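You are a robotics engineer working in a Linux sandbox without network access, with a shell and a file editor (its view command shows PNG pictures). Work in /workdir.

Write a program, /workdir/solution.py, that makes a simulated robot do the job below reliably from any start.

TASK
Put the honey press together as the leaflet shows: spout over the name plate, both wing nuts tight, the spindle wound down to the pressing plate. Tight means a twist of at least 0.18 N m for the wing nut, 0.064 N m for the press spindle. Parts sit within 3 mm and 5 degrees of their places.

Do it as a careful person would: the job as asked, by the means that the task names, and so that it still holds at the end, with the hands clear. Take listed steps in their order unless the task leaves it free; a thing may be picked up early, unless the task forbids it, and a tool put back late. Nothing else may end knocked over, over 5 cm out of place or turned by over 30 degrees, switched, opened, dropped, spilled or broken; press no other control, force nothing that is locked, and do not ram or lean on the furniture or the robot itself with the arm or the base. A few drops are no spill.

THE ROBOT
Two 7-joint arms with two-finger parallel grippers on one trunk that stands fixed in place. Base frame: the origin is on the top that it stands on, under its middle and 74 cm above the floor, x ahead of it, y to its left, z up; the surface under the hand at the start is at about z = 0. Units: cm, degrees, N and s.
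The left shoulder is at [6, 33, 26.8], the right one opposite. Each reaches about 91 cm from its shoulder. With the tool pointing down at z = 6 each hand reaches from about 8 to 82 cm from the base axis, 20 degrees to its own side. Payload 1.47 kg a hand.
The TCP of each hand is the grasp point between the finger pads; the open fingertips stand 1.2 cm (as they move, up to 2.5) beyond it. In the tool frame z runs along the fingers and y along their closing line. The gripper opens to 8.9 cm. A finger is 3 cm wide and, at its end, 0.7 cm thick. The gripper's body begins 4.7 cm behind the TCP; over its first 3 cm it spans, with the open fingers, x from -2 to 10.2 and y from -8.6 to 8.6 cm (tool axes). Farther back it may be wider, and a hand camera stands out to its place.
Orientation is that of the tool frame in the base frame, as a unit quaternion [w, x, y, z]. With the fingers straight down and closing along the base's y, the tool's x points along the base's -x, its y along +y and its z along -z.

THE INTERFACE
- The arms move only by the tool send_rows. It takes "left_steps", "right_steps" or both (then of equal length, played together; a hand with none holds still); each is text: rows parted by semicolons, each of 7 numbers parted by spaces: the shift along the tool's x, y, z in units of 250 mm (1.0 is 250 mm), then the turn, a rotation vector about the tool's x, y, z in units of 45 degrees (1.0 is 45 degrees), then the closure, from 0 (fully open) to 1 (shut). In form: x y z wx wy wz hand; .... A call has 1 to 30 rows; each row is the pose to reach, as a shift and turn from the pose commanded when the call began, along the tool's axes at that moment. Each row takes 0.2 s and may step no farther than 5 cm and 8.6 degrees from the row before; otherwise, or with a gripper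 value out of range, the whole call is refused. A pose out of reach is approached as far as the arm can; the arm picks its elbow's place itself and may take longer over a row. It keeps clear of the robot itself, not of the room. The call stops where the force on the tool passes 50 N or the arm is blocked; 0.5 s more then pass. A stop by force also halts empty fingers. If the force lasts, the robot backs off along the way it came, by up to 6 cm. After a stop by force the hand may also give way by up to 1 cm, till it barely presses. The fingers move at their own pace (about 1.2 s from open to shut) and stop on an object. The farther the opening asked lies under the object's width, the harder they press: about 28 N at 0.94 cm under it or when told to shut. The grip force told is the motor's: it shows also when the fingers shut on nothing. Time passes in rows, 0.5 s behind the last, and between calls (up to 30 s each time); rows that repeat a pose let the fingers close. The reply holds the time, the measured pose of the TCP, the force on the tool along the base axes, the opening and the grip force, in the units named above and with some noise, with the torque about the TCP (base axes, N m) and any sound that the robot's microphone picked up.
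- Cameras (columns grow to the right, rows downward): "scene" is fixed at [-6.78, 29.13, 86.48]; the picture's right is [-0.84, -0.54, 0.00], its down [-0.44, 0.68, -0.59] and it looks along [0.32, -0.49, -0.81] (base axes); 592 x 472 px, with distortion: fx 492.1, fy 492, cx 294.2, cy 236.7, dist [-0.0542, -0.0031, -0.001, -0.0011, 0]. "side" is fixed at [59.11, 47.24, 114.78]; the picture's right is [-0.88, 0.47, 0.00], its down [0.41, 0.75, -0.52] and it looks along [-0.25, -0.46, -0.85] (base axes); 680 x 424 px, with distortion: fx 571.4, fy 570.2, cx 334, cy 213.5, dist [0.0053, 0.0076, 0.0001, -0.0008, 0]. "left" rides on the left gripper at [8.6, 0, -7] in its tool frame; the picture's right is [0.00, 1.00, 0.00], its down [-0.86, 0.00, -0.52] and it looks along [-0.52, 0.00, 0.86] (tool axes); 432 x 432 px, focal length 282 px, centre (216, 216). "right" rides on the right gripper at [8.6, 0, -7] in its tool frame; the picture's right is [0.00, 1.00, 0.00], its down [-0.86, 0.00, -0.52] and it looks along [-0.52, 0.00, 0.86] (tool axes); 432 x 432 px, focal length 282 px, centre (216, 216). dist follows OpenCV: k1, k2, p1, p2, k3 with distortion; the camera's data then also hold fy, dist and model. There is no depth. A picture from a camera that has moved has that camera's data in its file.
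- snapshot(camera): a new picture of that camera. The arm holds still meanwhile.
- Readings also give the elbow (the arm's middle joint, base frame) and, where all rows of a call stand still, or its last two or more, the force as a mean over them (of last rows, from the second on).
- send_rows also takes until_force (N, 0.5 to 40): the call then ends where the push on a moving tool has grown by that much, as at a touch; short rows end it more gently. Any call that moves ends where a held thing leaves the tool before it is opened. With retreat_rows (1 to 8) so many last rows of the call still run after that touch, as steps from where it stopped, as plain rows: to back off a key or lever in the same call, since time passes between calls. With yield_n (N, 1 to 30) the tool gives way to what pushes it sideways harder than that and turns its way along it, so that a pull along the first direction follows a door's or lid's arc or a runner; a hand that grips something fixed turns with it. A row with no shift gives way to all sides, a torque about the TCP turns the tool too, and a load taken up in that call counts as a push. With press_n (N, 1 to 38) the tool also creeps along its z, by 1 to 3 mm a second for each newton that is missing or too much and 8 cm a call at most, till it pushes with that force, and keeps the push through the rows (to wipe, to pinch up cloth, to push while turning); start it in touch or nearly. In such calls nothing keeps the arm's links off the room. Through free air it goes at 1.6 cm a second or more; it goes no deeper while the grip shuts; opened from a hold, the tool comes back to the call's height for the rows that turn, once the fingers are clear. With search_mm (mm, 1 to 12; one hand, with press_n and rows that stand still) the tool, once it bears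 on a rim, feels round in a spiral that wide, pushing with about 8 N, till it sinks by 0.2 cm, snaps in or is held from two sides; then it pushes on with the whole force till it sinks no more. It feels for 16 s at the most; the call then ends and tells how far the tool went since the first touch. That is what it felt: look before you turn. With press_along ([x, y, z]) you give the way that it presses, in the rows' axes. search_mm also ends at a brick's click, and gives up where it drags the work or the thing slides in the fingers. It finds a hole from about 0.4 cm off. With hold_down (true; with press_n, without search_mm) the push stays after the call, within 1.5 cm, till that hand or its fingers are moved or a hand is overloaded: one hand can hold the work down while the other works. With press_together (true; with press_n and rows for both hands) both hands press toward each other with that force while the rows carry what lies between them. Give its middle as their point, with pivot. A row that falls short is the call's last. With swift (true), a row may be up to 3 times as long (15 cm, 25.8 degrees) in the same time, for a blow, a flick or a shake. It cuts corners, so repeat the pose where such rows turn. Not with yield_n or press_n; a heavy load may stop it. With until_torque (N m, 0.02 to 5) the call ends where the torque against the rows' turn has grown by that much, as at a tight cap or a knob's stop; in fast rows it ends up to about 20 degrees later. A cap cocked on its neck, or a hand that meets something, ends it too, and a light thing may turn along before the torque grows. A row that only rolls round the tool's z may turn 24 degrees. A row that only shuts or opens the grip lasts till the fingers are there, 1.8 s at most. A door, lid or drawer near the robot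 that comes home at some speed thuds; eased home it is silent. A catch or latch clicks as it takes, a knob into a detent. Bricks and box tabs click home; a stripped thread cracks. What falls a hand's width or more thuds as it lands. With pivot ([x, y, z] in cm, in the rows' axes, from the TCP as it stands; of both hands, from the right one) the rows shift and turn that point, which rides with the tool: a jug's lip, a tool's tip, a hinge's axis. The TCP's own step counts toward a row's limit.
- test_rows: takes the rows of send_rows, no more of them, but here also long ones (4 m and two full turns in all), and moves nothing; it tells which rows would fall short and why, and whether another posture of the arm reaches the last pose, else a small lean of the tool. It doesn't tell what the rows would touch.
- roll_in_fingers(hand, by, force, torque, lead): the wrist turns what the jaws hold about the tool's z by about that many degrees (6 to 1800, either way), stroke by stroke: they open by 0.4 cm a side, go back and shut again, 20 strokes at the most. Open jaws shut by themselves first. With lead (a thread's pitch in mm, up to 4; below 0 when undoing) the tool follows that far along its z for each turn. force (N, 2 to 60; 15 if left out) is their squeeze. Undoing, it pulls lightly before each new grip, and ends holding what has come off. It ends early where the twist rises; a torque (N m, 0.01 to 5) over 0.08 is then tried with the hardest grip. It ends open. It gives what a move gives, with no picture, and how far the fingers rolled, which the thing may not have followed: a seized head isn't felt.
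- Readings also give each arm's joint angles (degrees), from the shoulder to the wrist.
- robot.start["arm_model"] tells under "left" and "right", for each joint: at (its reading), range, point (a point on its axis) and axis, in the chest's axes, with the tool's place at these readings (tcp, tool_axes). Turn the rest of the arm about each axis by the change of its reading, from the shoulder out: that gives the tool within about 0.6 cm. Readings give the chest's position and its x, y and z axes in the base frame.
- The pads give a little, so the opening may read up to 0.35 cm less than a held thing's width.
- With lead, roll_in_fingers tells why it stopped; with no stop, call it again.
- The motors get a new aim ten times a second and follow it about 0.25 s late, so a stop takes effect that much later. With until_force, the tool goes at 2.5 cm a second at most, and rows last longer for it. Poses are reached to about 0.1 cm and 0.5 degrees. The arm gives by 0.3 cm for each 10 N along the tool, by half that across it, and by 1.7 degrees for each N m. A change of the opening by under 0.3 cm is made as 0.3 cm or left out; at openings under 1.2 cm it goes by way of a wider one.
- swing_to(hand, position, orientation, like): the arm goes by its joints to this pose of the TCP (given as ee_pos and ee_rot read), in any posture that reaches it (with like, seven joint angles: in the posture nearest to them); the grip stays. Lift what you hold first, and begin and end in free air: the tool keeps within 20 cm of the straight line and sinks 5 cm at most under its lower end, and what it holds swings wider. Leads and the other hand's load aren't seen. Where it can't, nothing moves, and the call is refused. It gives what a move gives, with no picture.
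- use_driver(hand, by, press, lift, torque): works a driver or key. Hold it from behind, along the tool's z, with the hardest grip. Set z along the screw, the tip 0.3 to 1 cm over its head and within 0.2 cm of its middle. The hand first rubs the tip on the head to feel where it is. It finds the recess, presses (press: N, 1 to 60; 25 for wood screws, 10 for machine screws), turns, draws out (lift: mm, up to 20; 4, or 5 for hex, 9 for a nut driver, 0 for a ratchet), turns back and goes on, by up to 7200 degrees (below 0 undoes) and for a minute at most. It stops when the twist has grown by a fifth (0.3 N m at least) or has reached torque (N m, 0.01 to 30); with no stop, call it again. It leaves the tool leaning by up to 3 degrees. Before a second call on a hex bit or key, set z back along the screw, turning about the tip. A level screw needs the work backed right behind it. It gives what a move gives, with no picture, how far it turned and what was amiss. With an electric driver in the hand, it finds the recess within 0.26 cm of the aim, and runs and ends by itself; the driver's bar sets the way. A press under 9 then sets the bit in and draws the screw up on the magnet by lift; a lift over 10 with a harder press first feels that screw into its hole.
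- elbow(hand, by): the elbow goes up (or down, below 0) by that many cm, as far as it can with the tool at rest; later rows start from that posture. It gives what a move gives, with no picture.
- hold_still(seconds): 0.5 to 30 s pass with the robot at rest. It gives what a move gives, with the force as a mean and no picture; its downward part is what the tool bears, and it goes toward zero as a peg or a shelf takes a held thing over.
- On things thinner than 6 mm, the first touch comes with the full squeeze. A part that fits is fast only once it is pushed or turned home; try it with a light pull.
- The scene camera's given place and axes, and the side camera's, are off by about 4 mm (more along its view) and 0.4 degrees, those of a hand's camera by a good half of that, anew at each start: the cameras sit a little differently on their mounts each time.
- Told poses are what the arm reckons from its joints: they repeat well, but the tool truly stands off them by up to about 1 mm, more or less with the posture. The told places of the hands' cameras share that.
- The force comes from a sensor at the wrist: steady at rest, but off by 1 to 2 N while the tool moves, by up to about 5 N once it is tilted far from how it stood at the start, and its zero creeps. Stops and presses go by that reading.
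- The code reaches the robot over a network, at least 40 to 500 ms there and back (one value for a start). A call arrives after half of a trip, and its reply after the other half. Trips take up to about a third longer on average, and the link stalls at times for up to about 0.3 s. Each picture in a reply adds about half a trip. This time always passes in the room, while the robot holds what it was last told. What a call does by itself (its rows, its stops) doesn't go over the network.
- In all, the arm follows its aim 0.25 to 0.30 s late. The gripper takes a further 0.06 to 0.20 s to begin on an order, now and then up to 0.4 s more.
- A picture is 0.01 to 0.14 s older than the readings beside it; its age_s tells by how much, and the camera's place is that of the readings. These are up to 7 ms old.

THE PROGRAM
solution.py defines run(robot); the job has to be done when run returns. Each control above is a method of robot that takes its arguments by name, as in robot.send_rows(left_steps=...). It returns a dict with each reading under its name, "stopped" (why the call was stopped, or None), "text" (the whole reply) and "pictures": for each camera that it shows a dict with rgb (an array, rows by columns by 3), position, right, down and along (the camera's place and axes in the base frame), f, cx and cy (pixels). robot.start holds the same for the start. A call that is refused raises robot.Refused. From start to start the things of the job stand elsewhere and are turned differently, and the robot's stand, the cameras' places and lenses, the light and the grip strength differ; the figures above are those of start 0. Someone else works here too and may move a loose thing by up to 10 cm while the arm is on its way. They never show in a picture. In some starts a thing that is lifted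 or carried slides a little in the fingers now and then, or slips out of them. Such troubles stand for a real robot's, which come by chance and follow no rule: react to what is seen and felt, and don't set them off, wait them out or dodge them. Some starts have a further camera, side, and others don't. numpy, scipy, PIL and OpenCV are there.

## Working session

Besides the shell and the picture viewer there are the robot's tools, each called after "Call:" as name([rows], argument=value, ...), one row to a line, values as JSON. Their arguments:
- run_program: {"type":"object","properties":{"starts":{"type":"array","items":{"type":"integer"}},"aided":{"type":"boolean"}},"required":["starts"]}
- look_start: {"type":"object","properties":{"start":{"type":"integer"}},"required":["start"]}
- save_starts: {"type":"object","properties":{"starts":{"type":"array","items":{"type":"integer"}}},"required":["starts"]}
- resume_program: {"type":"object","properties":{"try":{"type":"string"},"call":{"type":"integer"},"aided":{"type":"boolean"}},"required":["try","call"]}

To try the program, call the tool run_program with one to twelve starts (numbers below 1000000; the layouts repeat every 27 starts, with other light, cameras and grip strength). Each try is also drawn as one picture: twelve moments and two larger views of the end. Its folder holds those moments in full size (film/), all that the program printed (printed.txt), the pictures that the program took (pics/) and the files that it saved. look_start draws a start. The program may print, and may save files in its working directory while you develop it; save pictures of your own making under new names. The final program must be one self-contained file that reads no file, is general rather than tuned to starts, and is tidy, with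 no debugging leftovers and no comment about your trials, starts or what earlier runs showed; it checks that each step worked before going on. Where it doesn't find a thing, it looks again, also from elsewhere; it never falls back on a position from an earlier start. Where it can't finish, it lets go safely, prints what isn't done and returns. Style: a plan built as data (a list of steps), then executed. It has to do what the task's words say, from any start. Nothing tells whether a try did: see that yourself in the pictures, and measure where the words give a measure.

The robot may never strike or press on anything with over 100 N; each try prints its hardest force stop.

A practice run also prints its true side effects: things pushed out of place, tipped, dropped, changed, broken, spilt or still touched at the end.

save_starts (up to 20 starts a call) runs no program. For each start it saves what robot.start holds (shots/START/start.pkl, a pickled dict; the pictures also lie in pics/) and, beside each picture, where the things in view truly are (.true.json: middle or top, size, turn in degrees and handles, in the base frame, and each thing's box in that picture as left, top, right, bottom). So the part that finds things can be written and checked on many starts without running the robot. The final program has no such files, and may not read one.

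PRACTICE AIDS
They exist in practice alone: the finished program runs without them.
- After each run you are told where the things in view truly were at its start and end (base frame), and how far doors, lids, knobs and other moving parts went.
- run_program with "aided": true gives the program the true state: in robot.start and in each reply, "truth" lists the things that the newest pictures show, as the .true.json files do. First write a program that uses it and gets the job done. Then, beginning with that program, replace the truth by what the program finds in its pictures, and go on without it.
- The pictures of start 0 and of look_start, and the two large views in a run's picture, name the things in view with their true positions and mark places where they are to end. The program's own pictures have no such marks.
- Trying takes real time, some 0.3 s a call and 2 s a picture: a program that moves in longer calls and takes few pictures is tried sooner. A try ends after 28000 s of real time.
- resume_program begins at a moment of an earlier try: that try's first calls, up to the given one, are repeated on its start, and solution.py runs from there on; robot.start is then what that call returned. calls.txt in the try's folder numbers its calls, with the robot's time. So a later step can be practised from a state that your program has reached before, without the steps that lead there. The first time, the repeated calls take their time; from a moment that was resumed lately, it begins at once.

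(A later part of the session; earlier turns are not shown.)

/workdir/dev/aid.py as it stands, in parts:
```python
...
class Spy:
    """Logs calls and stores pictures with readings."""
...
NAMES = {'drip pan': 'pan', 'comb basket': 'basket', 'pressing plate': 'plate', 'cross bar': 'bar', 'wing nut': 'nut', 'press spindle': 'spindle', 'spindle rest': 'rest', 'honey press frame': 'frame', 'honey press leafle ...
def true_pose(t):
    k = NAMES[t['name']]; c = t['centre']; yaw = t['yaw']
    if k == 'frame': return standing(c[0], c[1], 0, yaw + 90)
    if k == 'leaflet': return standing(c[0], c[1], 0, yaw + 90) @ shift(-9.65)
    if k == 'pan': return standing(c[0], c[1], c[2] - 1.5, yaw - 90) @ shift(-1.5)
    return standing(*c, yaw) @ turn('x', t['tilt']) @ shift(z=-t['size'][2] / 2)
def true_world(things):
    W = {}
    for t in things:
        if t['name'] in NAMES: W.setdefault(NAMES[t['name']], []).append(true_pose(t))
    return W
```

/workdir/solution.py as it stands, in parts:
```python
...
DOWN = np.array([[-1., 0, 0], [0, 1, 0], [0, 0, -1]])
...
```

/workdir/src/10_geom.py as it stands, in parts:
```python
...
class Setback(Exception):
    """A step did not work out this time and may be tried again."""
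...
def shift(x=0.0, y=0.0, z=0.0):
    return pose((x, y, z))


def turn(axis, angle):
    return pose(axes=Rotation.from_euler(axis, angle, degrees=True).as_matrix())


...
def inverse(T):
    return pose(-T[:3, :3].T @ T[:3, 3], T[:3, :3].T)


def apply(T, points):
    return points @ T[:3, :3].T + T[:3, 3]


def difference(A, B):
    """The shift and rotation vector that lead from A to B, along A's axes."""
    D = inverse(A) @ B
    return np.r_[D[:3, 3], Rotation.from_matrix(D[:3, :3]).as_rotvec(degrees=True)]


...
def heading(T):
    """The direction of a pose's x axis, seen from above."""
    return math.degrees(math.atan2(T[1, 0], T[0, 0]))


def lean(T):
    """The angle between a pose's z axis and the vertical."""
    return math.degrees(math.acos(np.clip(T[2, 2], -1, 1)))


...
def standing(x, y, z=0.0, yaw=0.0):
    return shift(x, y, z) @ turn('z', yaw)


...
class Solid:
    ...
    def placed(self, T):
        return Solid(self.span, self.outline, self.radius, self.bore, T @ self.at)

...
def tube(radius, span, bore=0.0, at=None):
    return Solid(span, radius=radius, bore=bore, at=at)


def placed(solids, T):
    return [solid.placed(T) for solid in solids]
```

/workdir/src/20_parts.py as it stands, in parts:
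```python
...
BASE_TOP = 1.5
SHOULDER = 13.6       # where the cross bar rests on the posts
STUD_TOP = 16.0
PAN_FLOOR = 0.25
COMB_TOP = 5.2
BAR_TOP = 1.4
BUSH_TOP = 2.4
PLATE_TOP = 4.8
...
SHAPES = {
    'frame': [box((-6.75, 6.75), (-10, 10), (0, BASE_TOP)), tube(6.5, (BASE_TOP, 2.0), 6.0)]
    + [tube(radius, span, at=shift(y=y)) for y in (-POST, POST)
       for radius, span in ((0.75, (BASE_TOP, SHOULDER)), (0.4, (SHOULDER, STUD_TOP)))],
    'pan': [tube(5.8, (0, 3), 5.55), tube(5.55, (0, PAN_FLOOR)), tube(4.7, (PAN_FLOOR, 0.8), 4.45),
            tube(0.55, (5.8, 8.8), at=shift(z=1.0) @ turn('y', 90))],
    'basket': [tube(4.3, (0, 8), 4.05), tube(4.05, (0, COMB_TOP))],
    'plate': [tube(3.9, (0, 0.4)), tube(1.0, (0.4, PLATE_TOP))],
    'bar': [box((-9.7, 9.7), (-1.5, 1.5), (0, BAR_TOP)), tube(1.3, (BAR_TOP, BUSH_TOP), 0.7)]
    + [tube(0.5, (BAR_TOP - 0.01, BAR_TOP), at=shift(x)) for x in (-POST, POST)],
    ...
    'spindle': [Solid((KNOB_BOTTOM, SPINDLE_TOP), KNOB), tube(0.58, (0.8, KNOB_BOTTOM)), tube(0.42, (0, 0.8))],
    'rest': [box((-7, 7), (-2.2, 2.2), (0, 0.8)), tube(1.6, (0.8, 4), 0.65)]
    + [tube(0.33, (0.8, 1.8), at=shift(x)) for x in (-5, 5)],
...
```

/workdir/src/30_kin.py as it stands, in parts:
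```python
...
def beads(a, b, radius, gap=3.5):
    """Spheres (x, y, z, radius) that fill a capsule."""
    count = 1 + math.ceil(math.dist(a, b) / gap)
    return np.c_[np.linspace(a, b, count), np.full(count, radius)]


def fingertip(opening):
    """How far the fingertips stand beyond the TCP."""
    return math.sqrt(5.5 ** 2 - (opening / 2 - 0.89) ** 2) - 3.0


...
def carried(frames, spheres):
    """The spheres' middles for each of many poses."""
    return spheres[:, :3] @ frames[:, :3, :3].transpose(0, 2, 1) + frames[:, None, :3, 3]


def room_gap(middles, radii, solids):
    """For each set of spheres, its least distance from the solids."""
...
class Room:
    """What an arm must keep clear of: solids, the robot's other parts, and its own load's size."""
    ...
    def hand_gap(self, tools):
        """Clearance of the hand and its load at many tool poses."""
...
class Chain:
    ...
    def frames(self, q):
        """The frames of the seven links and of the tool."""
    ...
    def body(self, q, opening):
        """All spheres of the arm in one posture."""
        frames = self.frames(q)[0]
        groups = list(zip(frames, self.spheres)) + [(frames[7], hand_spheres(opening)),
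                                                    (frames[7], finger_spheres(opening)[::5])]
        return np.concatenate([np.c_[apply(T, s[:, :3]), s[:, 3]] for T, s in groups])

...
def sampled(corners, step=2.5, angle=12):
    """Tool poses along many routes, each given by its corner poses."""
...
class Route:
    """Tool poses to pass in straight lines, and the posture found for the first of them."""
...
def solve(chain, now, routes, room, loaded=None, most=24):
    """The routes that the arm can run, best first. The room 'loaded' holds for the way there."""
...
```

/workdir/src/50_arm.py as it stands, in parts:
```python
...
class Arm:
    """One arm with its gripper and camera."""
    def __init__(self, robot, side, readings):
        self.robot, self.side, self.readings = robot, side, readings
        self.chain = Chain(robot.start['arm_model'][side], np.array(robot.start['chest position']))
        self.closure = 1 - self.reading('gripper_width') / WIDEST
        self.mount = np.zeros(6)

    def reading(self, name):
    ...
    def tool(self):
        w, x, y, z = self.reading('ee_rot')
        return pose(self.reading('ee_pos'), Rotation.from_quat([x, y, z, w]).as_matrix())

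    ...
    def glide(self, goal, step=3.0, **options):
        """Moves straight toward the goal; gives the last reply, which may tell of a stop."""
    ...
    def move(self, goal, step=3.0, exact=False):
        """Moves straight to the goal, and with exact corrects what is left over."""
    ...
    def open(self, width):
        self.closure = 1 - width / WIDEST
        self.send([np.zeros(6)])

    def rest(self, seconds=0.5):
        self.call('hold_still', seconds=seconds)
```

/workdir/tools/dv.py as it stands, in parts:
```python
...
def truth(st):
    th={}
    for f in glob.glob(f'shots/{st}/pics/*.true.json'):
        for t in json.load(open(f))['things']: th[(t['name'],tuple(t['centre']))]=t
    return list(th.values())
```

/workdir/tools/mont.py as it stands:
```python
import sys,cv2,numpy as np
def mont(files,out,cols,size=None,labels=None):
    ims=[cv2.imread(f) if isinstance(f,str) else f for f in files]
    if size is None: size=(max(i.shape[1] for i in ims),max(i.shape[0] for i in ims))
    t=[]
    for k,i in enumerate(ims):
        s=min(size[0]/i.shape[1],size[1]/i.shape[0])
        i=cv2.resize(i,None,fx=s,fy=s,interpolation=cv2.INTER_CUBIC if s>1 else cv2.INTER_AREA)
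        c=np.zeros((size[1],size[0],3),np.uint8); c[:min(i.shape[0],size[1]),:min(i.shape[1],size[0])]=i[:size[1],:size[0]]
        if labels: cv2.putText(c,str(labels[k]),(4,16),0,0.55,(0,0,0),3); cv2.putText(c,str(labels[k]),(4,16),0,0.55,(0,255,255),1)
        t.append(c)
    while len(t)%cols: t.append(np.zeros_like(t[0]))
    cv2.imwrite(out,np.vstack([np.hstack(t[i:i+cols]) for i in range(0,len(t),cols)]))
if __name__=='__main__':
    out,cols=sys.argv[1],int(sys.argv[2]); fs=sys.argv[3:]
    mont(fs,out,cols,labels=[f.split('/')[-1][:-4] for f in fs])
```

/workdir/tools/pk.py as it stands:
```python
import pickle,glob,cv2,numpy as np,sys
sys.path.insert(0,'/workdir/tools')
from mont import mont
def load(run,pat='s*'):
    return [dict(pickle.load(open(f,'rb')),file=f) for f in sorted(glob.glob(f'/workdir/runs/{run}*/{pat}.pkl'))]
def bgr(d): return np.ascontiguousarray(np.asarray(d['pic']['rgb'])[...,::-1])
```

```bash
cd /workdir && cat > src/60_hands.py <<'E'


# ---------------------------------------------------------------------------- grips

@dataclass
class Grip:
    at: np.ndarray      # the tool's pose in the part's frame
    width: float        # of the part between the pads
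    opening: float      # of the jaws on the way in and out
    cost: float = 0.0


def pinch(point, azimuth, tilt, depth, width):
    """The tool pose whose jaws close level along the azimuth and reach depth below the point.

    The tool leans by tilt about the closing line; above 0, its camera is on the upper side.
    """
    c, s = math.cos(math.radians(tilt)), abs(math.sin(math.radians(tilt)))
    from_tip = max((depth - 1.5 * s) / c, min(depth / (c + s), 0.6))
    aside = math.copysign(1.5 - (depth - from_tip * c) / s, tilt) if s > 1e-6 else 0.0
    return shift(*point) @ turn('z', azimuth - 90) @ DOWN @ turn('y', tilt) \
        @ shift(aside, 0, from_tip - fingertip(width))


TILTS = (0, 15, -15, 30)


def wall_grips(radius, rim, depth, width, azimuths):
    return [Grip(pinch(apply(turn('z', a), np.array([radius, 0, rim - 0.8])), a + flip, tilt, depth - 0.8, width),
                 width, 2.6, abs(tilt) / 12) for a in azimuths for flip in (0, 180) for tilt in TILTS]


def upright_grips(kind):
    """The ways to hold a part that stands as it will in the press."""
    if kind == 'pan':
        return wall_grips(5.58, 3.0, 1.9, 0.4, [a for a in range(-150, 181, 15) if abs(a) > 25])
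    if kind == 'basket':
        return wall_grips(4.03, 8.0, 2.1, 0.5, range(0, 360, 20))
    if kind == 'plate':
        return [Grip(pinch((0, 0, 3.8), a, tilt, 1.0, 2.2), 2.2, 4.2, abs(tilt) / 12)
                for a in range(0, 360, 20) for tilt in TILTS]
    if kind == 'bar':
        return [Grip(pinch((x, 0, 0.9), a, tilt, 0.65, 3.0), 3.0, 5.0, abs(tilt) / 6 + abs(x) / 2)
                for a in (90, -90) for x in (0, -3, 3) for tilt in TILTS]
    if kind == 'nut':
        return [Grip(pinch((0, 0, 0.9), a, 0, 0.6, 1.8), 1.8, 4.0) for a in (90, -90)]
    return [Grip(pinch((0, 0, 8.4), a, 0, 1.0, 4.5), 4.5, 6.6) for a in range(30, 390, 60)]


def bulk(kind):
    """Spheres that enclose a part, for its clearance while it is carried."""
    def ring(radius, z, size):
        return [(radius * math.cos(a), radius * math.sin(a), z, size) for a in np.radians(np.arange(0, 360, 30))]

    return np.array({
        'pan': ring(4.6, 1.5, 1.7) + [(0, 0, 1.5, 1.6), (7.9, 0, 1.0, 1.0)],
        'basket': ring(3.0, 1.5, 1.7) + ring(3.0, 4, 1.7) + ring(3.0, 6.5, 1.7),
        'plate': ring(3.0, 0.6, 1.1) + [(0, 0, 1.2, 1.3)],
        'bar': [(x, 0, 1.0, 1.7) for x in np.linspace(-8.5, 8.5, 11)],
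        'nut': [(0, 0, 0.8, 1.1), (1.3, 0, 1.4, 1.0), (-1.3, 0, 1.4, 1.0)],
        'spindle': ring(1.6, 8.4, 1.1) + [(0, 0, z, 0.7) for z in np.linspace(0.6, 7, 7)]}[kind])


# ---------------------------------------------------------------------------- moving about

PARKED = {'left': np.array([-10.0, -20, 0, 95, 0, 105, 0]), 'right': np.array([90.0, 0, -90, 70, 0, 110, 0])}
CARRY = STUD_TOP + 2.8      # the height at which a part clears the frame


def kind_of(name):
    return name.split()[0]


class Bench:
    """What is known of the room: the table, its walls, the parts and all else that stands on it."""

    def __init__(self):
        self.table = box((-40, 200), (-200, 200), (-50, 0))
        self.walls, self.clutter, self.poses = [], [], {}

    def parts(self, without=()):
        return [solid for name, T in self.poses.items() if name not in without
                for solid in placed(SHAPES[kind_of(name)], T)]

    def solids(self, without=()):
        return [self.table] + self.walls + self.clutter + self.parts(without)


class Mover:
    """Takes one arm at a time to where it is needed, while the other is parked."""

    def __init__(self, robot, bench):
        readings = dict(robot.start)
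        self.bench = bench
        self.arms = [Arm(robot, side, readings) for side in ('right', 'left')]

    def other(self, arm):
        return self.arms[1 - self.arms.index(arm)]

    def room(self, arm, openings=(), without=(), loaded=False, parked=True):
        other = self.other(arm)
        robot = [beads(*piece) for piece in MAST] + [
            other.chain.column, other.chain.body(PARKED[other.side] if parked else other.joints, WIDEST)]
        room = Room(self.bench.solids([*without, arm.held]), np.concatenate(robot), openings or (arm.opening,))
        if loaded and arm.held:
            spheres = bulk(kind_of(arm.held))
            room.load = np.c_[apply(arm.load, spheres[:, :3]), spheres[:, 3]]
        return room

    def swing(self, arm, posture, room):
        way = arm.chain.way(arm.joints, posture, room, tilt=20 if arm.held else 180)
        if way is None:
            raise Setback(f'no clear way for the {arm.side} arm')
        for q in way:
            arm.swing(q)

    def park(self, arm):
        if np.abs(arm.joints - PARKED[arm.side]).max() > 12:
            self.swing(arm, PARKED[arm.side], self.room(arm, loaded=True, parked=False))

    def plan(self, arm, routes, openings=(), without=()):
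        """The routes that this arm can run, best first."""
        return solve(arm.chain, arm.joints, routes, self.room(arm, openings, without),
                     self.room(arm, openings, loaded=True))

    def start(self, arm, route):
        """Brings the arm to the beginning of a planned route."""
        self.park(self.other(arm))
        if not route.straight:
            self.swing(arm, route.posture, self.room(arm, loaded=True))
        arm.move(route.corners[0])

    def go(self, arm, routes, openings=(), without=()):
        found = self.plan(arm, routes, openings, without)
        if not found:
            raise Setback(f'the {arm.side} arm has no room')
        self.start(arm, found[0])
        return found[0]
E
python3 - <<'E'
import re
s=open('/workdir/src/50_arm.py').read()
s=s.replace("""        self.mount = np.zeros(6)
""","""        self.mount = np.zeros(6)            # how the camera truly sits, against what is told
        self.held, self.load = None, None   # the part in the fingers, and its pose in the tool's frame
""")
open('/workdir/src/50_arm.py','w').write(s)
s=open('/workdir/src/20_parts.py').read()
s=s.replace("'plate': [tube(3.9, (0, 0.4)), tube(1.0, (0.4, PLATE_TOP))]","'plate': [tube(3.9, (0, 0.6)), tube(1.1, (0.6, PLATE_TOP))]").replace("tube(1.3, (BAR_TOP, BUSH_TOP), 0.7)","tube(1.4, (BAR_TOP, BUSH_TOP), 0.7)").replace("tube(1.6, (0.8, 4), 0.65)","tube(1.7, (0.8, 4), 0.65)")
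open('/workdir/src/20_parts.py','w').write(s)
E
cat > dev/aided.py <<'E'

# ---- aided work
class Aided:
    def __init__(s, robot):
        s.r = Spy(robot); s.b = Bench(); s.m = Mover(s.r, s.b); s.R, s.L = s.m.arms
        s.update(robot.start.get('truth') or [])
        if 'frame' not in s.b.poses or len(s.b.poses) < 10: s.refresh()
        F = s.b.poses['frame']; x, y = F[:2, 3]
        s.b.walls = [box((-60, 200), (y - 60, y - 37.5), (0, 200)), box((x + 39, x + 60), (-200, 200), (0, 200))]
        s.b.clutter = [box((x - 12, x + 40), (y + 43, y + 90), (0, 12))]
    def update(s, things):
        s.raw = getattr(s, 'raw', {})
        for t in things:
            if t['name'] not in NAMES: continue
            k = NAMES[t['name']]; T = true_pose(t)
            if k == 'nut':
                known = [n for n in s.b.poses if n.startswith('nut')]
                d = {n: np.linalg.norm(s.b.poses[n][:3, 3] - T[:3, 3]) for n in known}
                held = [a.held for a in s.m.arms if a.held in known]
                for a in s.m.arms:
                    if a.held in known: d[a.held] = np.linalg.norm((a.tool @ a.load)[:3, 3] - T[:3, 3])
                k = min(d, key=d.get) if d and (min(d.values()) < 2 or len(known) == 2) else 'nut %d' % (len(known) + 1)
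            s.b.poses[k] = T; s.raw[k] = t
    def refresh(s, cams=('scene', 'right', 'left'), tag=''):
        s.r.tag = tag
        for c in cams:
            s.update(s.r.snapshot(camera=c).get('truth') or [])
    def show(s, *names):
        for n in names: t = s.raw[n]; print('   TRUTH', n, t['centre'], 'yaw', t['yaw'], 'tilt', t['tilt'])
    def take(s, arm, name, grips, ends=None, lift=CARRY):
        T = s.b.poses[name]; g0 = grips[0]; op = (g0.opening, g0.width)
        t0 = time.time()
        if ends is not None:
            ok = []
            routes = [Route([shift(z=CARRY - E[2, 3]) @ E @ g.at, E @ g.at], g.cost, g) for g in grips for E in ends]
            room = s.m.room(arm, op, [name]); gap = room.hand_gap(sampled([r.corners for r in routes]).reshape(-1, 4, 4)).reshape(len(routes), -1).min(1)
            good = {id(r.grip) for r, g in zip(routes, gap) if g > 0.2}
            grips = [g for g in grips if id(g) in good]
        up = lift - min(T[2, 3], 1)
        routes = [Route([shift(z=7) @ T @ g.at, T @ g.at, shift(z=up) @ T @ g.at], g.cost, g) for g in grips]
        arm.open(g0.opening)
        route = s.m.go(arm, routes, op); g = route.grip
        print('take', name, len(grips), 'cost %.2f' % route.cost, route.straight, route.posture, 'plan+go %.1fs' % (time.time() - t0))
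        s.refresh([arm.side], 'pre_' + kind_of(name)); s.show(name)
        arm.move(s.b.poses[name] @ g.at if lean(T) > 30 or kind_of(name) in ('pan', 'bar', 'nut') else route.corners[1], step=1.2)
        arm.open(0); arm.rest()
        print('  gripped', arm.opening, 'expected', g.width)
        arm.held, arm.load = name, inverse(arm.tool) @ s.b.poses[name]
        arm.move(route.corners[2], step=1.5)
        arm.rest()
        s.refresh([arm.side], 'held_' + kind_of(name)); s.show(name)
        print('  load shift', difference(arm.tool @ arm.load, s.b.poses[name]))
        return g
    def seat(s, arm, ends, first, opening, slow=0.15):
        name = arm.held; at = inverse(arm.load)
        route = s.m.go(arm, [Route([shift(z=CARRY - E[2, 3]) @ E @ at, E @ at], 0, E) for E in ends], (arm.opening, opening))
        print('seat', name, 'cost %.2f' % route.cost, route.straight, route.posture)
        E = route.grip
        arm.move(shift(z=first + 1.0) @ E @ at, step=1.5, exact=True)
        s.refresh([arm.side], 'over_' + kind_of(name)); s.show(name); print('  aim', E[:3, 3], heading(E))
        arm.glide(shift(z=-0.4) @ E @ at, step=slow, until_force=4); arm.rest()
        print('  left over', (arm.tool @ arm.load)[:3, 3] - E[:3, 3])
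        return E
    def release(s, arm, opening, up=8):
        name = arm.held; s.b.poses[name] = arm.tool @ arm.load
        arm.open(opening); arm.held = None
        arm.move(shift(z=up) @ arm.tool, step=1.5)
        s.refresh([arm.side], 'put_' + kind_of(name)); s.show(name)
E
cat > dev/ex4.py <<'E'

def run(robot):
    s = Aided(robot); R, L, P = s.R, s.L, s.b.poses
    print({k: (T[:3, 3], round(heading(T)), round(lean(T))) for k, T in P.items()})
    L.move(shift(z=36 - L.tool[2, 3]) @ L.tool)
    s.m.park(L); s.refresh()
    F = P['frame']
    z = BASE_TOP
    for name, ends, first in [('pan', [F @ standing(0, 0, z, 180)], 0.5),
                              ('basket', [F @ standing(0, 0, z + PAN_FLOOR, a) for a in range(0, 360, 20)], 0.6),
                              ('plate', [F @ standing(0, 0, z + PAN_FLOOR + COMB_TOP, a) for a in range(0, 360, 20)], 2.8),
                              ('bar', [F @ standing(0, 0, SHOULDER, a) for a in (90, -90)], 2.4)]:
        g = s.take(R, name, upright_grips(name), ends[:1] if name == 'pan' else None)
        s.seat(R, ends, first, g.opening)
        s.release(R, g.opening, CARRY - ends[0][2, 3])
    print('CALLS', s.r.n)
E
cat > tools/build.sh <<'E'
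#!/bin/bash
cd /workdir; cat src/*.py "$@" > solution.py; python3 -c "import ast;ast.parse(open('solution.py').read())" && wc -l solution.py
E
chmod +x tools/build.sh; tools/build.sh dev/aid.py dev/aided.py dev/ex4.py
python3 - <<'E'
exec(open('/workdir/tools/dv.py').read())
for t in truth(1): print(t['name'],t['centre'],t['yaw'],t['tilt'])
E
```

```text
979 solution.py
drip pan [29.4, 21.9, 1.5] -161.0 0
comb basket [17.5, -26.3, 4.0] 115.0 0
pressing plate [36.5, -39.2, 2.4] -166.0 0
cross bar [44.4, 10.2, 1.2] -88.0 0
wing nut [31.7, 8.8, 0.9] 45.0 90
wing nut [44.2, -28.7, 1.9] 172.0 0
press spindle [44.9, -23.8, 5.4] 82.0 0
honey press leaflet [60.8, 0.0, 13.3] -90.0 0
honey press frame [33.0, -10.5, 8.0] -90.0 0
spindle rest [44.9, -23.8, 2.0] -98.0 0
feed lid [41.5, 39.0, 5.0] 90.0 0
cone strainer [27.0, 39.5, 4.0] -90.0 0
```

Call:
run_program(starts=[1], aided=true)

```text
start 1: the program crashed; ended at 8 s after 6 calls; force stops 0; side effects: none; picture: runs/006_start1/film.png
truly, at the start (base frame, cm): drip pan middle [29.4, 21.9, 1.5], turned -161.0 degrees; comb basket middle [17.5, -26.3, 4.0], turned 115.0 degrees; pressing plate middle [36.5, -39.2, 2.4], turned -166.0 degrees; cross bar middle [44.4, 10.2, 1.2], turned -88.0 degrees; wing nut middle [31.7, 8.8, 0.9], turned 45.0 degrees; wing nut middle [44.2, -28.7, 1.9], turned 172.0 degrees; press spindle middle [44.9, -23.8, 5.4], turned 82.0 degrees; honey press leaflet middle [60.8, 0.0, 13.3], turned -90.0 degrees; honey press frame middle [33.0, -10.5, 8.0], turned -90.0 degrees; spindle rest middle [44.9, -23.8, 2.0], turned -98.0 degrees; feed lid middle [41.5, 39.0, 5.0], turned 90.0 degrees; cone strainer middle [27.0, 39.5, 4.0], turned -90.0 degrees
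truly, at the end (base frame, cm): drip pan middle [29.4, 21.9, 1.5], turned -161.0 degrees; comb basket middle [17.5, -26.3, 4.0], turned 115.0 degrees; pressing plate middle [36.5, -39.2, 2.4], turned -166.0 degrees; cross bar middle [44.4, 10.2, 1.2], turned -88.0 degrees; wing nut middle [31.7, 8.8, 0.9], turned 45.0 degrees; wing nut middle [44.2, -28.7, 1.9], turned 172.0 degrees; press spindle middle [44.9, -23.8, 5.4], turned 82.0 degrees; spindle rest middle [44.9, -23.8, 2.0], turned -98.0 degrees; honey press frame middle [33.0, -10.5, 8.0], turned -90.0 degrees; feed lid middle [41.5, 39.0, 5.0], turned 90.0 degrees; honey press leaflet middle [60.8, 0.0, 13.3], turned -90.0 degrees
{'pan': (array([29.89, 20.48,  0.  ]), 109, 0), 'basket': (array([ 17.5, -26.3,   0. ]), 115, 0), 'plate': (array([ 36.5, -39.2,   0. ]), -166, 0), 'bar': (array([44.4, 10.2,  0. ]), -88, 0), 'nut 1': (array([30.92,  9.58,  0.9 ]), 45, 90), 'nut 2': (array([ 44.2, -28.7,   0.8]), 172, 0), 'spindle': (array([ 44.9, -23.8,   0.8]), 82, 0), 'leaflet': (array([51.15,  0.  ,  0.  ]), 0, 0), 'frame': (array([ 33. , -10.5,   0. ]), 0, 0), 'rest': (array([ 44.9, -23.8,   0. ]), -98, 0)}
  #1 t1 send_rows l  p[45.33, 9.08, 35.99] F[0.3, 0.3, -0.3] T[-0.04, 0.04, 0.01] w8.89 g0   
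  #2 t5 swing_to l  p[39.0, 38.84, 47.79] F[-0.1, 0.1, 0.1] T[-0.01, -0.02, 0.0] w8.89 g0 dq 0.8  
  #6 t8 send_rows r  p[42.5, -31.21, 34.04] F[0.1, -0.1, 0.0] T[0.01, 0.01, 0.0] w2.59 g0   
Traceback (most recent call last):
  File "solution.py", line 976, in run
    g = s.take(R, name, upright_grips(name), ends[:1] if name == 'pan' else None)
  File "solution.py", line 937, in take
    route = s.m.go(arm, routes, op); g = route.grip
  File "solution.py", line 858, in go
    raise Setback(f'the {arm.side} arm has no room')
<run_path>.Setback: the right arm has no room
```

```bash
cd /workdir && cat > tools/lay.py <<'E'
# offline layouts for the planner
exec(open('/workdir/tools/dv.py').read())
import pickle
class NoRobot:
    class Refused(Exception): pass
    def __init__(s,st): s.start=pickle.load(open(f'/workdir/shots/{st}/start.pkl','rb'))
def layout(st):
    b=Bench(); W=true_world(truth(st))
    for k,L in W.items():
        for i,T in enumerate(L): b.poses[k if k!='nut' else f'nut {i+1}']=T
    x,y=b.poses['frame'][:2,3]
    b.walls=[box((-60,200),(y-60,y-37.5),(0,200)),box((x+39,x+60),(-200,200),(0,200))]
    b.clutter=[tube(t['size'][0]/2,(0,t['size'][2]),at=shift(*t['centre'][:2])) for t in truth(st) if t['name'] not in NAMES]
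    m=Mover(NoRobot(st),b)
    return b,m
def setq(arm,q):
    T=arm.chain.frames(np.array(q,float))[0,7]; x,y,z,w=Rotation.from_matrix(T[:3,:3]).as_quat()
    arm.readings.update({arm.side+'_joint angles':list(q),arm.side+'_ee_pos':list(T[:3,3]),arm.side+'_ee_rot':[w,x,y,z]})
E
python3 - <<'E'
exec(open('/workdir/tools/lay.py').read())
b,m=layout(1); R,L=m.arms
for name in('pan','basket','plate','bar'):
    T=b.poses[name]; grips=upright_grips(name); op=(grips[0].opening,grips[0].width)
    room=m.room(R,op)
    tools=np.array([T@g.at for g in grips])
    print(name,np.sort(room.hand_gap(tools))[::-1][:8])
    g=grips[0]
    for nm,S in [('table',[b.table])]+[(k,placed(SHAPES[kind_of(k)],P)) for k,P in b.poses.items()]:
        print('   ',nm,room_gap(carried(tools[:1],room.fingers),room.fingers[:,3],S),room_gap(carried(tools[:1],room.hand),room.hand[:,3],S))
E
```

```text
pan [-0.4 -0.4 -0.4 -0.4 -0.4 -0.4 -0.4 -0.4]
    table [1.07] [4.67]
    pan [-0.02] [1.95]
    basket [inf] [inf]
    plate [inf] [inf]
    bar [inf] [6.51]
    nut 1 [4.55] [6.35]
    nut 2 [inf] [inf]
    spindle [inf] [inf]
    leaflet [inf] [inf]
    frame [inf] [inf]
    rest [inf] [inf]
basket [-0.4 -0.4 -0.4 -0.4 -0.4 -0.4 -0.4 -0.4]
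    table [inf] [9.48]
    pan [inf] [inf]
    basket [-0.02] [1.77]
    plate [inf] [inf]
    bar [inf] [inf]
    nut 1 [inf] [inf]
    nut 2 [inf] [inf]
    spindle [inf] [inf]
    leaflet [inf] [inf]
    frame [inf] [inf]
    rest [inf] [inf]
plate [-0.31 -0.31 -0.31 -0.31 -0.31 -0.31 -0.31 -0.31]
    table [2.8] [6.4]
    pan [inf] [inf]
    basket [inf] [inf]
    plate [-0.] [1.87]
    bar [inf] [inf]
    nut 1 [inf] [inf]
    nut 2 [inf] [9.77]
    spindle [inf] [8.88]
    leaflet [inf] [inf]
    frame [inf] [inf]
    rest [inf] [9.43]
bar [-0.32 -0.32 -0.32 -0.32 -0.32 -0.32 -0.32 -0.32]
    table [0.25] [3.85]
    pan [inf] [7.53]
    basket [inf] [inf]
    plate [inf] [inf]
    bar [-0.] [1.78]
    nut 1 [inf] [6.42]
    nut 2 [inf] [inf]
    spindle [inf] [inf]
    leaflet [3.51] [3.34]
    frame [inf] [9.85]
    rest [inf] [inf]
```

```bash
cd /workdir && sed -i 's/route = s.m.go(arm, routes, op); g = route.grip/route = s.m.go(arm, routes, op, [name]); g = route.grip/' dev/aided.py && tools/build.sh dev/aid.py dev/aided.py dev/ex4.py
```

```text
979 solution.py
```

Call:
run_program(starts=[1], aided=true)

```text
start 1: the program ran to its end; ended at 140 s after 92 calls; force stops 0; side effects: none; picture: runs/007_start1/film.png
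truly, at the start (base frame, cm): drip pan middle [29.4, 21.9, 1.5], turned -161.0 degrees; comb basket middle [17.5, -26.3, 4.0], turned 115.0 degrees; pressing plate middle [36.5, -39.2, 2.4], turned -166.0 degrees; cross bar middle [44.4, 10.2, 1.2], turned -88.0 degrees; wing nut middle [31.7, 8.8, 0.9], turned 45.0 degrees; wing nut middle [44.2, -28.7, 1.9], turned 172.0 degrees; press spindle middle [44.9, -23.8, 5.4], turned 82.0 degrees; honey press leaflet middle [60.8, 0.0, 13.3], turned -90.0 degrees; honey press frame middle [33.0, -10.5, 8.0], turned -90.0 degrees; spindle rest middle [44.9, -23.8, 2.0], turned -98.0 degrees; feed lid middle [41.5, 39.0, 5.0], turned 90.0 degrees; cone strainer middle [27.0, 39.5, 4.0], turned -90.0 degrees
truly, at the end (base frame, cm): drip pan middle [31.5, -10.5, 3.3], turned -89.0 degrees; comb basket middle [33.0, -10.5, 6.2], turned 0.0 degrees; pressing plate middle [33.0, -10.4, 9.8], turned -40.0 degrees; cross bar middle [33.0, -10.5, 14.7], turned -90.0 degrees; wing nut middle [31.7, 8.8, 0.9], turned 45.0 degrees; wing nut middle [44.2, -28.7, 1.9], turned 172.0 degrees; press spindle middle [44.9, -23.8, 5.4], turned 82.0 degrees; honey press frame middle [33.0, -10.5, 8.0], turned -90.0 degrees; spindle rest middle [44.9, -23.8, 2.0], turned -98.0 degrees; honey press leaflet middle [60.8, 0.0, 13.3], turned -90.0 degrees; feed lid middle [41.5, 39.0, 5.0], turned 90.0 degrees
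8   46.61  59.64  97.45 -44.7   63.05 -16.5 ] plan+go 8.5s
   TRUTH bar [44.4, 10.2, 1.2] yaw -88.0 tilt 0
  #74 t116 send_rows r  p[44.4, 10.2, 2.73] F[-0.1, -0.4, 0.0] T[0.06, -0.02, 0.0] w5.04 g0   
  #75 t117 send_rows r  p[44.41, 10.19, 2.73] F[0.2, -0.3, 0.1] T[0.04, -0.04, 0.01] w3.01 g24   
  #76 t118 hold_still r {'seconds': 0.5} p[44.41, 10.19, 2.73] F[0.4, -0.1, 0.3] T[0.01, -0.04, 0.0] w3.01 g24   
  gripped 3.01 expected 3.0
  #77 t121 send_rows r  p[44.48, 10.16, 21.59] F[-0.1, -0.3, -3.8] T[0.05, -0.02, -0.01] w3.01 g25   
  #78 t122 hold_still r {'seconds': 0.5} p[44.48, 10.15, 21.54] F[-0.2, -0.3, -3.7] T[0.05, -0.03, 0.0] w3.01 g24   
   TRUTH bar [44.4, 10.2, 20.0] yaw -88.0 tilt 0
  load shift [-0.03 -0.05 -0.01  0.4  -0.25 -0.16]
  #80 t124 swing_to r  p[37.41, -1.71, 23.17] F[-0.1, -0.7, -2.9] T[0.11, -0.01, -0.01] w3.01 g24 dq 0.9  
  #81 t126 swing_to r  p[32.95, -10.55, 21.52] F[0.0, -0.4, -3.8] T[0.06, 0.0, 0.01] w3.01 g24 dq 1.4  
  #82 t126 send_rows r  p[32.98, -10.52, 21.53] F[0.0, -0.3, -3.6] T[0.06, 0.0, 0.01] w3.01 g24   
seat bar cost 1.54 False [ -0.1  -27.9   36.13 140.51  17.47  63.53 -65.15]
  #83 t128 send_rows r  p[33.09, -10.42, 19.78] F[-0.1, -0.3, -3.7] T[0.05, -0.02, 0.01] w3.01 g24   
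  #84 t128 send_rows r  p[32.97, -10.56, 19.65] F[0.1, -0.4, -3.6] T[0.06, -0.01, 0.0] w3.01 g24   
  #85 t129 send_rows r  p[33.09, -10.52, 19.77] F[0.0, -0.5, -3.6] T[0.08, -0.01, 0.0] w3.01 g24   
  #86 t130 send_rows r  p[32.96, -10.45, 19.72] F[0.1, -0.5, -3.7] T[0.08, 0.0, 0.0] w3.01 g24   
   TRUTH bar [33.0, -10.4, 18.2] yaw -90.0 tilt 0
  aim [ 33.  -10.5  13.6] -89.99999999999999
  #88 t136 send_rows r {'until_force': 4} p[33.0, -10.52, 16.16] F[-0.1, -0.4, -2.7] T[0.08, -0.02, 0.01] w3.01 g24  STOP stopped in row 26 (right hand): the force on the tool changed by as much as was asked; the commanded pose now lies on the row's line, as far along as the tool got stopped in row 26 (right hand): the force on the tool changed by as much as was asked; the commanded pose now lies on the row's line, as far along as the tool got
  #89 t137 hold_still r {'seconds': 0.5} p[33.01, -10.51, 16.17] F[-0.1, -0.6, -3.0] T[0.13, 0.01, 0.02] w3.01 g24   
  left over [ 0.01  0.   -0.16]
  #90 t138 send_rows r  p[33.01, -10.51, 16.17] F[-0.1, -0.4, -0.2] T[0.07, -0.01, 0.01] w5.00 g0   
  #91 t140 send_rows r  p[33.04, -10.52, 21.38] F[0.2, -0.5, -0.4] T[0.08, 0.01, -0.01] w5.00 g0   
   TRUTH bar [33.0, -10.5, 14.7] yaw -90.0 tilt 0
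CALLS 92
```

```bash
cd /workdir && cut -c1-210 runs/007_start1/printed.txt | head -110
```

```text
{'pan': (array([29.89, 20.48,  0.  ]), 109, 0), 'basket': (array([ 17.5, -26.3,   0. ]), 115, 0), 'plate': (array([ 36.5, -39.2,   0. ]), -166, 0), 'bar': (array([44.4, 10.2,  0. ]), -88, 0), 'nut 1': (array([3
  #1 t1 send_rows l  p[45.33, 9.08, 35.99] F[0.3, 0.3, -0.3] T[-0.04, 0.04, 0.01] w8.89 g0   
  #2 t5 swing_to l  p[39.0, 38.84, 47.79] F[-0.1, 0.1, 0.1] T[-0.01, -0.02, 0.0] w8.89 g0 dq 0.8  
  #6 t8 send_rows r  p[42.5, -31.21, 34.04] F[0.1, 0.1, -0.1] T[-0.01, 0.01, 0.0] w2.59 g0   
  #7 t12 swing_to r  p[30.23, 14.94, 10.56] F[0.1, -0.3, -0.1] T[0.05, 0.01, 0.0] w2.59 g0 dq 1.2  
  #8 t13 send_rows r  p[30.27, 14.91, 10.59] F[-0.1, 0.0, 0.0] T[0.01, -0.02, 0.0] w2.59 g0   
take pan 21 cost 1.41 False [-64.1  -38.26 118.51 108.37  39.84  58.13  32.79] plan+go 8.0s
   TRUTH pan [29.4, 21.9, 1.5] yaw -161.0 tilt 0
  #10 t15 send_rows r  p[30.37, 14.89, 3.52] F[0.1, 0.0, 0.0] T[0.0, 0.02, 0.01] w2.59 g0   
  #11 t16 send_rows r  p[30.38, 14.9, 3.6] F[0.9, -0.5, 1.8] T[-0.03, 0.0, -0.04] w0.38 g22   
  #12 t17 hold_still r {'seconds': 0.5} p[30.36, 14.91, 3.6] F[1.3, -0.2, 1.9] T[-0.05, -0.02, -0.03] w0.38 g22   
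  gripped 0.38 expected 0.4
  #13 t21 send_rows r  p[30.3, 14.9, 22.3] F[0.1, 0.1, -1.7] T[-0.1, 0.0, 0.01] w0.38 g22   
  #14 t22 hold_still r {'seconds': 0.5} p[30.29, 14.93, 22.27] F[0.0, 0.1, -1.8] T[-0.11, 0.0, 0.0] w0.38 g22   
   TRUTH pan [29.2, 22.0, 20.1] yaw -160.0 tilt 0
  load shift [ 0.13  0.07 -0.06 -0.03 -0.11  1.  ]
  #16 t24 send_rows r  p[38.34, -11.93, 22.43] F[-0.3, 0.1, -1.6] T[-0.04, -0.12, 0.01] w0.38 g23   
seat pan cost 1.61 True [-14.6  -21.5   43.3  133.    16.4   64.12 -55.97]
  #17 t27 send_rows r  p[38.33, -11.82, 6.6] F[-0.1, 0.1, -1.9] T[-0.02, -0.1, -0.01] w0.38 g22   
  #18 t28 send_rows r  p[38.43, -11.92, 6.64] F[-0.1, 0.1, -1.8] T[-0.02, -0.11, 0.0] w0.38 g22   
  #19 t29 send_rows r  p[38.42, -11.91, 6.64] F[-0.1, 0.2, -1.7] T[-0.03, -0.11, 0.0] w0.38 g22   
  #20 t30 send_rows r  p[38.48, -11.84, 6.51] F[-0.1, 0.0, -1.8] T[-0.02, -0.11, 0.0] w0.38 g22   
   TRUTH pan [31.5, -10.5, 4.4] yaw -89.0 tilt 0
  aim [ 33.  -10.5   1.5] 180.0
  #22 t32 send_rows r {'until_force': 4} p[38.43, -11.82, 5.45] F[-0.1, 0.0, -1.6] T[-0.01, -0.08, 0.01] w0.38 g22  STOP stopped in row 10 (right hand): the force on the tool changed by as much as was asked; th
  #23 t34 hold_still r {'seconds': 0.5} p[38.42, -11.82, 5.44] F[0.0, 0.0, -1.5] T[0.0, -0.06, 0.01] w0.38 g22   
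  left over [-0.01  0.04  0.35]
  #24 t35 send_rows r  p[38.42, -11.81, 5.44] F[0.0, 0.0, -0.2] T[0.02, 0.01, 0.01] w2.59 g0   
  #25 t38 send_rows r  p[38.29, -11.86, 22.75] F[0.1, 0.1, -0.1] T[-0.01, 0.03, -0.01] w2.59 g0   
   TRUTH pan [31.4, -10.5, 3.3] yaw -89.0 tilt 0
  #27 t39 send_rows r  p[38.29, -11.86, 22.72] F[0.0, 0.0, -0.1] T[0.01, 0.01, -0.01] w2.59 g0   
  #28 t42 swing_to r  p[49.55, -8.36, 30.54] F[0.7, -1.2, 0.2] T[0.03, 0.1, 0.13] w2.59 g0 dq 1.8  
  #29 t45 swing_to r  p[19.78, -22.98, 15.35] F[-0.1, -0.2, 0.0] T[0.03, -0.01, 0.0] w2.59 g0 dq 0.9  
  #30 t46 send_rows r  p[19.82, -23.05, 15.38] F[0.0, 0.0, 0.0] T[0.01, 0.01, 0.01] w2.59 g0   
take basket 144 cost 4.18 False [ -10.43  -29.87   32.25  153.81 -160.74  -53.69 -138.44] plan+go 8.3s
   TRUTH basket [17.5, -26.3, 4.0] yaw 115.0 tilt 0
  #32 t48 send_rows r  p[19.84, -22.95, 8.37] F[0.0, -0.2, 0.2] T[0.04, 0.01, 0.01] w2.59 g0   
  #33 t49 send_rows r  p[19.83, -22.94, 8.37] F[-0.1, -0.2, 0.0] T[0.06, 0.02, -0.03] w0.49 g23   
  #34 t50 hold_still r {'seconds': 0.5} p[19.83, -22.94, 8.37] F[0.0, -0.1, 0.0] T[0.03, 0.0, -0.02] w0.49 g23   
  gripped 0.49 expected 0.5
  #35 t53 send_rows r  p[19.77, -22.97, 27.17] F[0.0, -0.3, -4.0] T[0.18, -0.09, 0.0] w0.49 g23   
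  #36 t54 hold_still r {'seconds': 0.5} p[19.75, -22.98, 27.12] F[0.0, -0.3, -4.0] T[0.17, -0.08, 0.0] w0.49 g23   
   TRUTH basket [17.5, -26.3, 22.7] yaw 115.0 tilt 1
  load shift [ 0.05  0.03 -0.04  1.34 -0.31 -0.11]
  #38 t58 send_rows r  p[35.06, -14.0, 27.12] F[0.1, -0.1, -3.9] T[-0.1, -0.06, 0.01] w0.49 g23   
seat basket cost 2.11 True [ -76.62  -32.69   82.23  107.66 -146.9   -79.07  -32.45]
  #39 t61 send_rows r  p[35.04, -13.91, 11.76] F[0.0, -0.4, -3.8] T[-0.07, -0.08, 0.0] w0.49 g23   
  #40 t62 send_rows r  p[35.01, -14.0, 11.77] F[0.2, -0.3, -4.1] T[-0.08, -0.06, 0.0] w0.49 g23   
  #41 t63 send_rows r  p[35.08, -14.06, 11.73] F[0.1, -0.2, -4.0] T[-0.1, -0.06, 0.0] w0.49 g22   
  #42 t64 send_rows r  p[35.09, -14.05, 11.66] F[-0.2, 0.1, -4.0] T[-0.15, -0.1, -0.01] w0.49 g23   
   TRUTH basket [33.0, -10.5, 7.2] yaw 0.0 tilt 1
  aim [ 33.   -10.5    1.75] 0.0
  #44 t67 send_rows r {'until_force': 4} p[35.05, -14.01, 10.57] F[-0.2, -0.1, -2.1] T[0.06, -0.04, 0.01] w0.49 g23  STOP stopped in row 10 (right hand): the force on the tool changed by as much as was asked; t
  #45 t68 hold_still r {'seconds': 0.5} p[35.07, -14.01, 10.58] F[-0.4, 0.1, -2.5] T[0.02, -0.02, 0.03] w0.49 g23   
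  left over [0.01 0.04 0.47]
  #46 t69 send_rows r  p[35.07, -14.01, 10.58] F[-0.1, -0.2, 0.0] T[0.05, -0.02, 0.01] w2.59 g0   
  #47 t72 send_rows r  p[35.04, -14.05, 27.65] F[0.2, -0.4, 0.0] T[0.07, 0.02, -0.01] w2.59 g0   
   TRUTH basket [33.0, -10.5, 6.2] yaw 0.0 tilt 0
  #49 t73 send_rows r  p[35.05, -14.05, 27.62] F[-0.1, -0.3, 0.0] T[0.04, -0.02, -0.01] w4.20 g0   
  #50 t78 send_rows r  p[36.4, -38.71, 12.66] F[-0.1, -0.1, 0.2] T[0.02, -0.01, 0.01] w4.20 g0   
take plate 72 cost 2.46 True [-105.56  -56.67   76.23  138.51 -126.05  -59.15   14.04] plan+go 4.9s
   TRUTH plate [36.5, -39.2, 2.4] yaw -166.0 tilt 0
  #52 t80 send_rows r  p[36.43, -38.67, 5.6] F[0.3, -0.4, 0.0] T[0.08, 0.03, -0.01] w4.20 g0   
  #53 t81 send_rows r  p[36.4, -38.71, 5.56] F[-0.2, -0.3, 0.3] T[0.07, 0.0, 0.0] w2.20 g24   
  #54 t82 hold_still r {'seconds': 0.5} p[36.4, -38.71, 5.56] F[-0.2, -0.4, 0.2] T[0.08, -0.02, 0.0] w2.20 g24   
  gripped 2.2 expected 2.2
  #55 t85 send_rows r  p[36.31, -38.68, 24.44] F[0.2, -0.3, -2.0] T[0.07, 0.03, 0.0] w2.20 g24   
  #56 t86 hold_still r {'seconds': 0.5} p[36.32, -38.67, 24.41] F[0.1, -0.2, -2.1] T[0.06, 0.02, 0.0] w2.20 g24   
   TRUTH plate [36.5, -39.2, 21.3] yaw -166.0 tilt 1
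  load shift [-0.04  0.05  0.04  0.47 -0.27  0.04]
  #58 t91 send_rows r  p[32.68, -10.87, 24.4] F[0.0, -0.6, -2.1] T[0.07, 0.0, 0.0] w2.20 g24   
seat plate cost 1.23 True [ -49.31  -29.55   63.13  124.54 -140.14  -62.56  -53.58]
  #59 t92 send_rows r  p[32.68, -10.89, 16.3] F[0.1, -0.6, -2.1] T[0.07, 0.02, 0.01] w2.20 g24   
  #60 t93 send_rows r  p[32.66, -10.88, 16.35] F[-0.1, -0.6, -2.1] T[0.07, -0.02, 0.01] w2.20 g24   
  #61 t94 send_rows r  p[32.65, -10.79, 16.27] F[-0.1, -0.7, -1.9] T[0.08, 0.0, 0.01] w2.20 g24   
  #62 t95 send_rows r  p[32.63, -10.9, 16.31] F[0.2, -0.7, -2.0] T[0.08, 0.03, 0.02] w2.20 g24   
   TRUTH plate [33.0, -10.4, 13.2] yaw -40.0 tilt 0
  aim [ 33.   -10.5    6.95] -40.00000000000002
  #64 t101 send_rows r {'until_force': 4} p[32.68, -10.9, 12.98] F[0.0, -0.6, -2.0] T[0.06, 0.0, 0.02] w2.20 g24  STOP stopped in row 26 (right hand): the force on the tool changed by as much as was asked; the 
  #65 t102 hold_still r {'seconds': 0.5} p[32.69, -10.9, 12.99] F[-0.1, -0.5, -1.9] T[0.05, -0.01, 0.01] w2.20 g24   
  left over [ 0.03 -0.06  0.48]
  #66 t103 send_rows r  p[32.69, -10.9, 12.99] F[-0.1, -0.6, 0.1] T[0.07, -0.01, 0.01] w4.23 g0   
  #67 t106 send_rows r  p[32.73, -10.93, 24.8] F[0.0, -0.5, 0.3] T[0.04, -0.01, 0.0] w4.23 g0   
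   TRUTH plate [33.0, -10.4, 9.8] yaw -40.0 tilt 0
  #69 t107 send_rows r  p[32.73, -10.93, 24.79] F[-0.2, -0.5, 0.1] T[0.06, -0.03, 0.0] w5.04 g0   
  #70 t111 swing_to r  p[53.26, 10.54, 38.8] F[0.4, -1.6, 0.0] T[0.01, 0.03, 0.17] w5.04 g0 dq 2.7  
  #71 t113 swing_to r  p[44.34, 10.21, 9.65] F[-0.3, -0.2, 0.2] T[0.05, -0.04, 0.01] w5.04 g0 dq 1.4  
  #72 t114 send_rows r  p[44.47, 10.17, 9.78] F[-0.2, -0.2, 0.0] T[0.04, -0.02, -0.01] w5.04 g0   
take bar 24 cost 2.28 False [  1.8   46.61  59.64  97.45 -44.7   63.05 -16.5 ] plan+go 8.5s
   TRUTH bar [44.4, 10.2, 1.2] yaw -88.0 tilt 0
  #74 t116 send_rows r  p[44.4, 10.2, 2.73] F[-0.1, -0.4, 0.0] T[0.06, -0.02, 0.0] w5.04 g0   
  #75 t117 send_rows r  p[44.41, 10.19, 2.73] F[0.2, -0.3, 0.1] T[0.04, -0.04, 0.01] w3.01 g24   
  #76 t118 hold_still r {'seconds': 0.5} p[44.41, 10.19, 2.73] F[0.4, -0.1, 0.3] T[0.01, -0.04, 0.0] w3.01 g24   
  gripped 3.01 expected 3.0
  #77 t121 send_rows r  p[44.48, 10.16, 21.59] F[-0.1, -0.3, -3.8] T[0.05, -0.02, -0.01] w3.01 g25   
  #78 t122 hold_still r {'seconds': 0.5} p[44.48, 10.15, 21.54] F[-0.2, -0.3, -3.7] T[0.05, -0.03, 0.0] w3.01 g24   
   TRUTH bar [44.4, 10.2, 20.0] yaw -88.0 tilt 0
  load shift [-0.03 -0.05 -0.01  0.4  -0.25 -0.16]
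  #80 t124 swing_to r  p[37.41, -1.71, 23.17] F[-0.1, -0.7, -2.9] T[0.11, -0.01, -0.01] w3.01 g24 dq 0.9  
  #81 t126 swing_to r  p[32.95, -10.55, 21.52] F[0.0, -0.4, -3.8] T[0.06, 0.0, 0.01] w3.01 g24 dq 1.4  
  #82 t126 send_rows r  p[32.98, -10.52, 21.53] F[0.0, -0.3, -3.6] T[0.06, 0.0, 0.01] w3.01 g24   
seat bar cost 1.54 False [ -0.1  -27.9   36.13 140.51  17.47  63.53 -65.15]
  #83 t128 send_rows r  p[33.09, -10.42, 19.78] F[-0.1, -0.3, -3.7] T[0.05, -0.02, 0.01] w3.01 g24   
  #84 t128 send_rows r  p[32.97, -10.56, 19.65] F[0.1, -0.4, -3.6] T[0.06, -0.01, 0.0] w3.01 g24   
  #85 t129 send_rows r  p[33.09, -10.52, 19.77] F[0.0, -0.5, -3.6] T[0.08, -0.01, 0.0] w3.01 g24   
  #86 t130 send_rows r  p[32.96, -10.45, 19.72] F[0.1, -0.5, -3.7] T[0.08, 0.0, 0.0] w3.01 g24   
   TRUTH bar [33.0, -10.4, 18.2] yaw -90.0 tilt 0
  aim [ 33.  -10.5  13.6] -89.99999999999999
  #88 t136 send_rows r {'until_force': 4} p[33.0, -10.52, 16.16] F[-0.1, -0.4, -2.7] T[0.08, -0.02, 0.01] w3.01 g24  STOP stopped in row 26 (right hand): the force on the tool changed by as much as was asked; t
  #89 t137 hold_still r {'seconds': 0.5} p[33.01, -10.51, 16.17] F[-0.1, -0.6, -3.0] T[0.13, 0.01, 0.02] w3.01 g24   
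```

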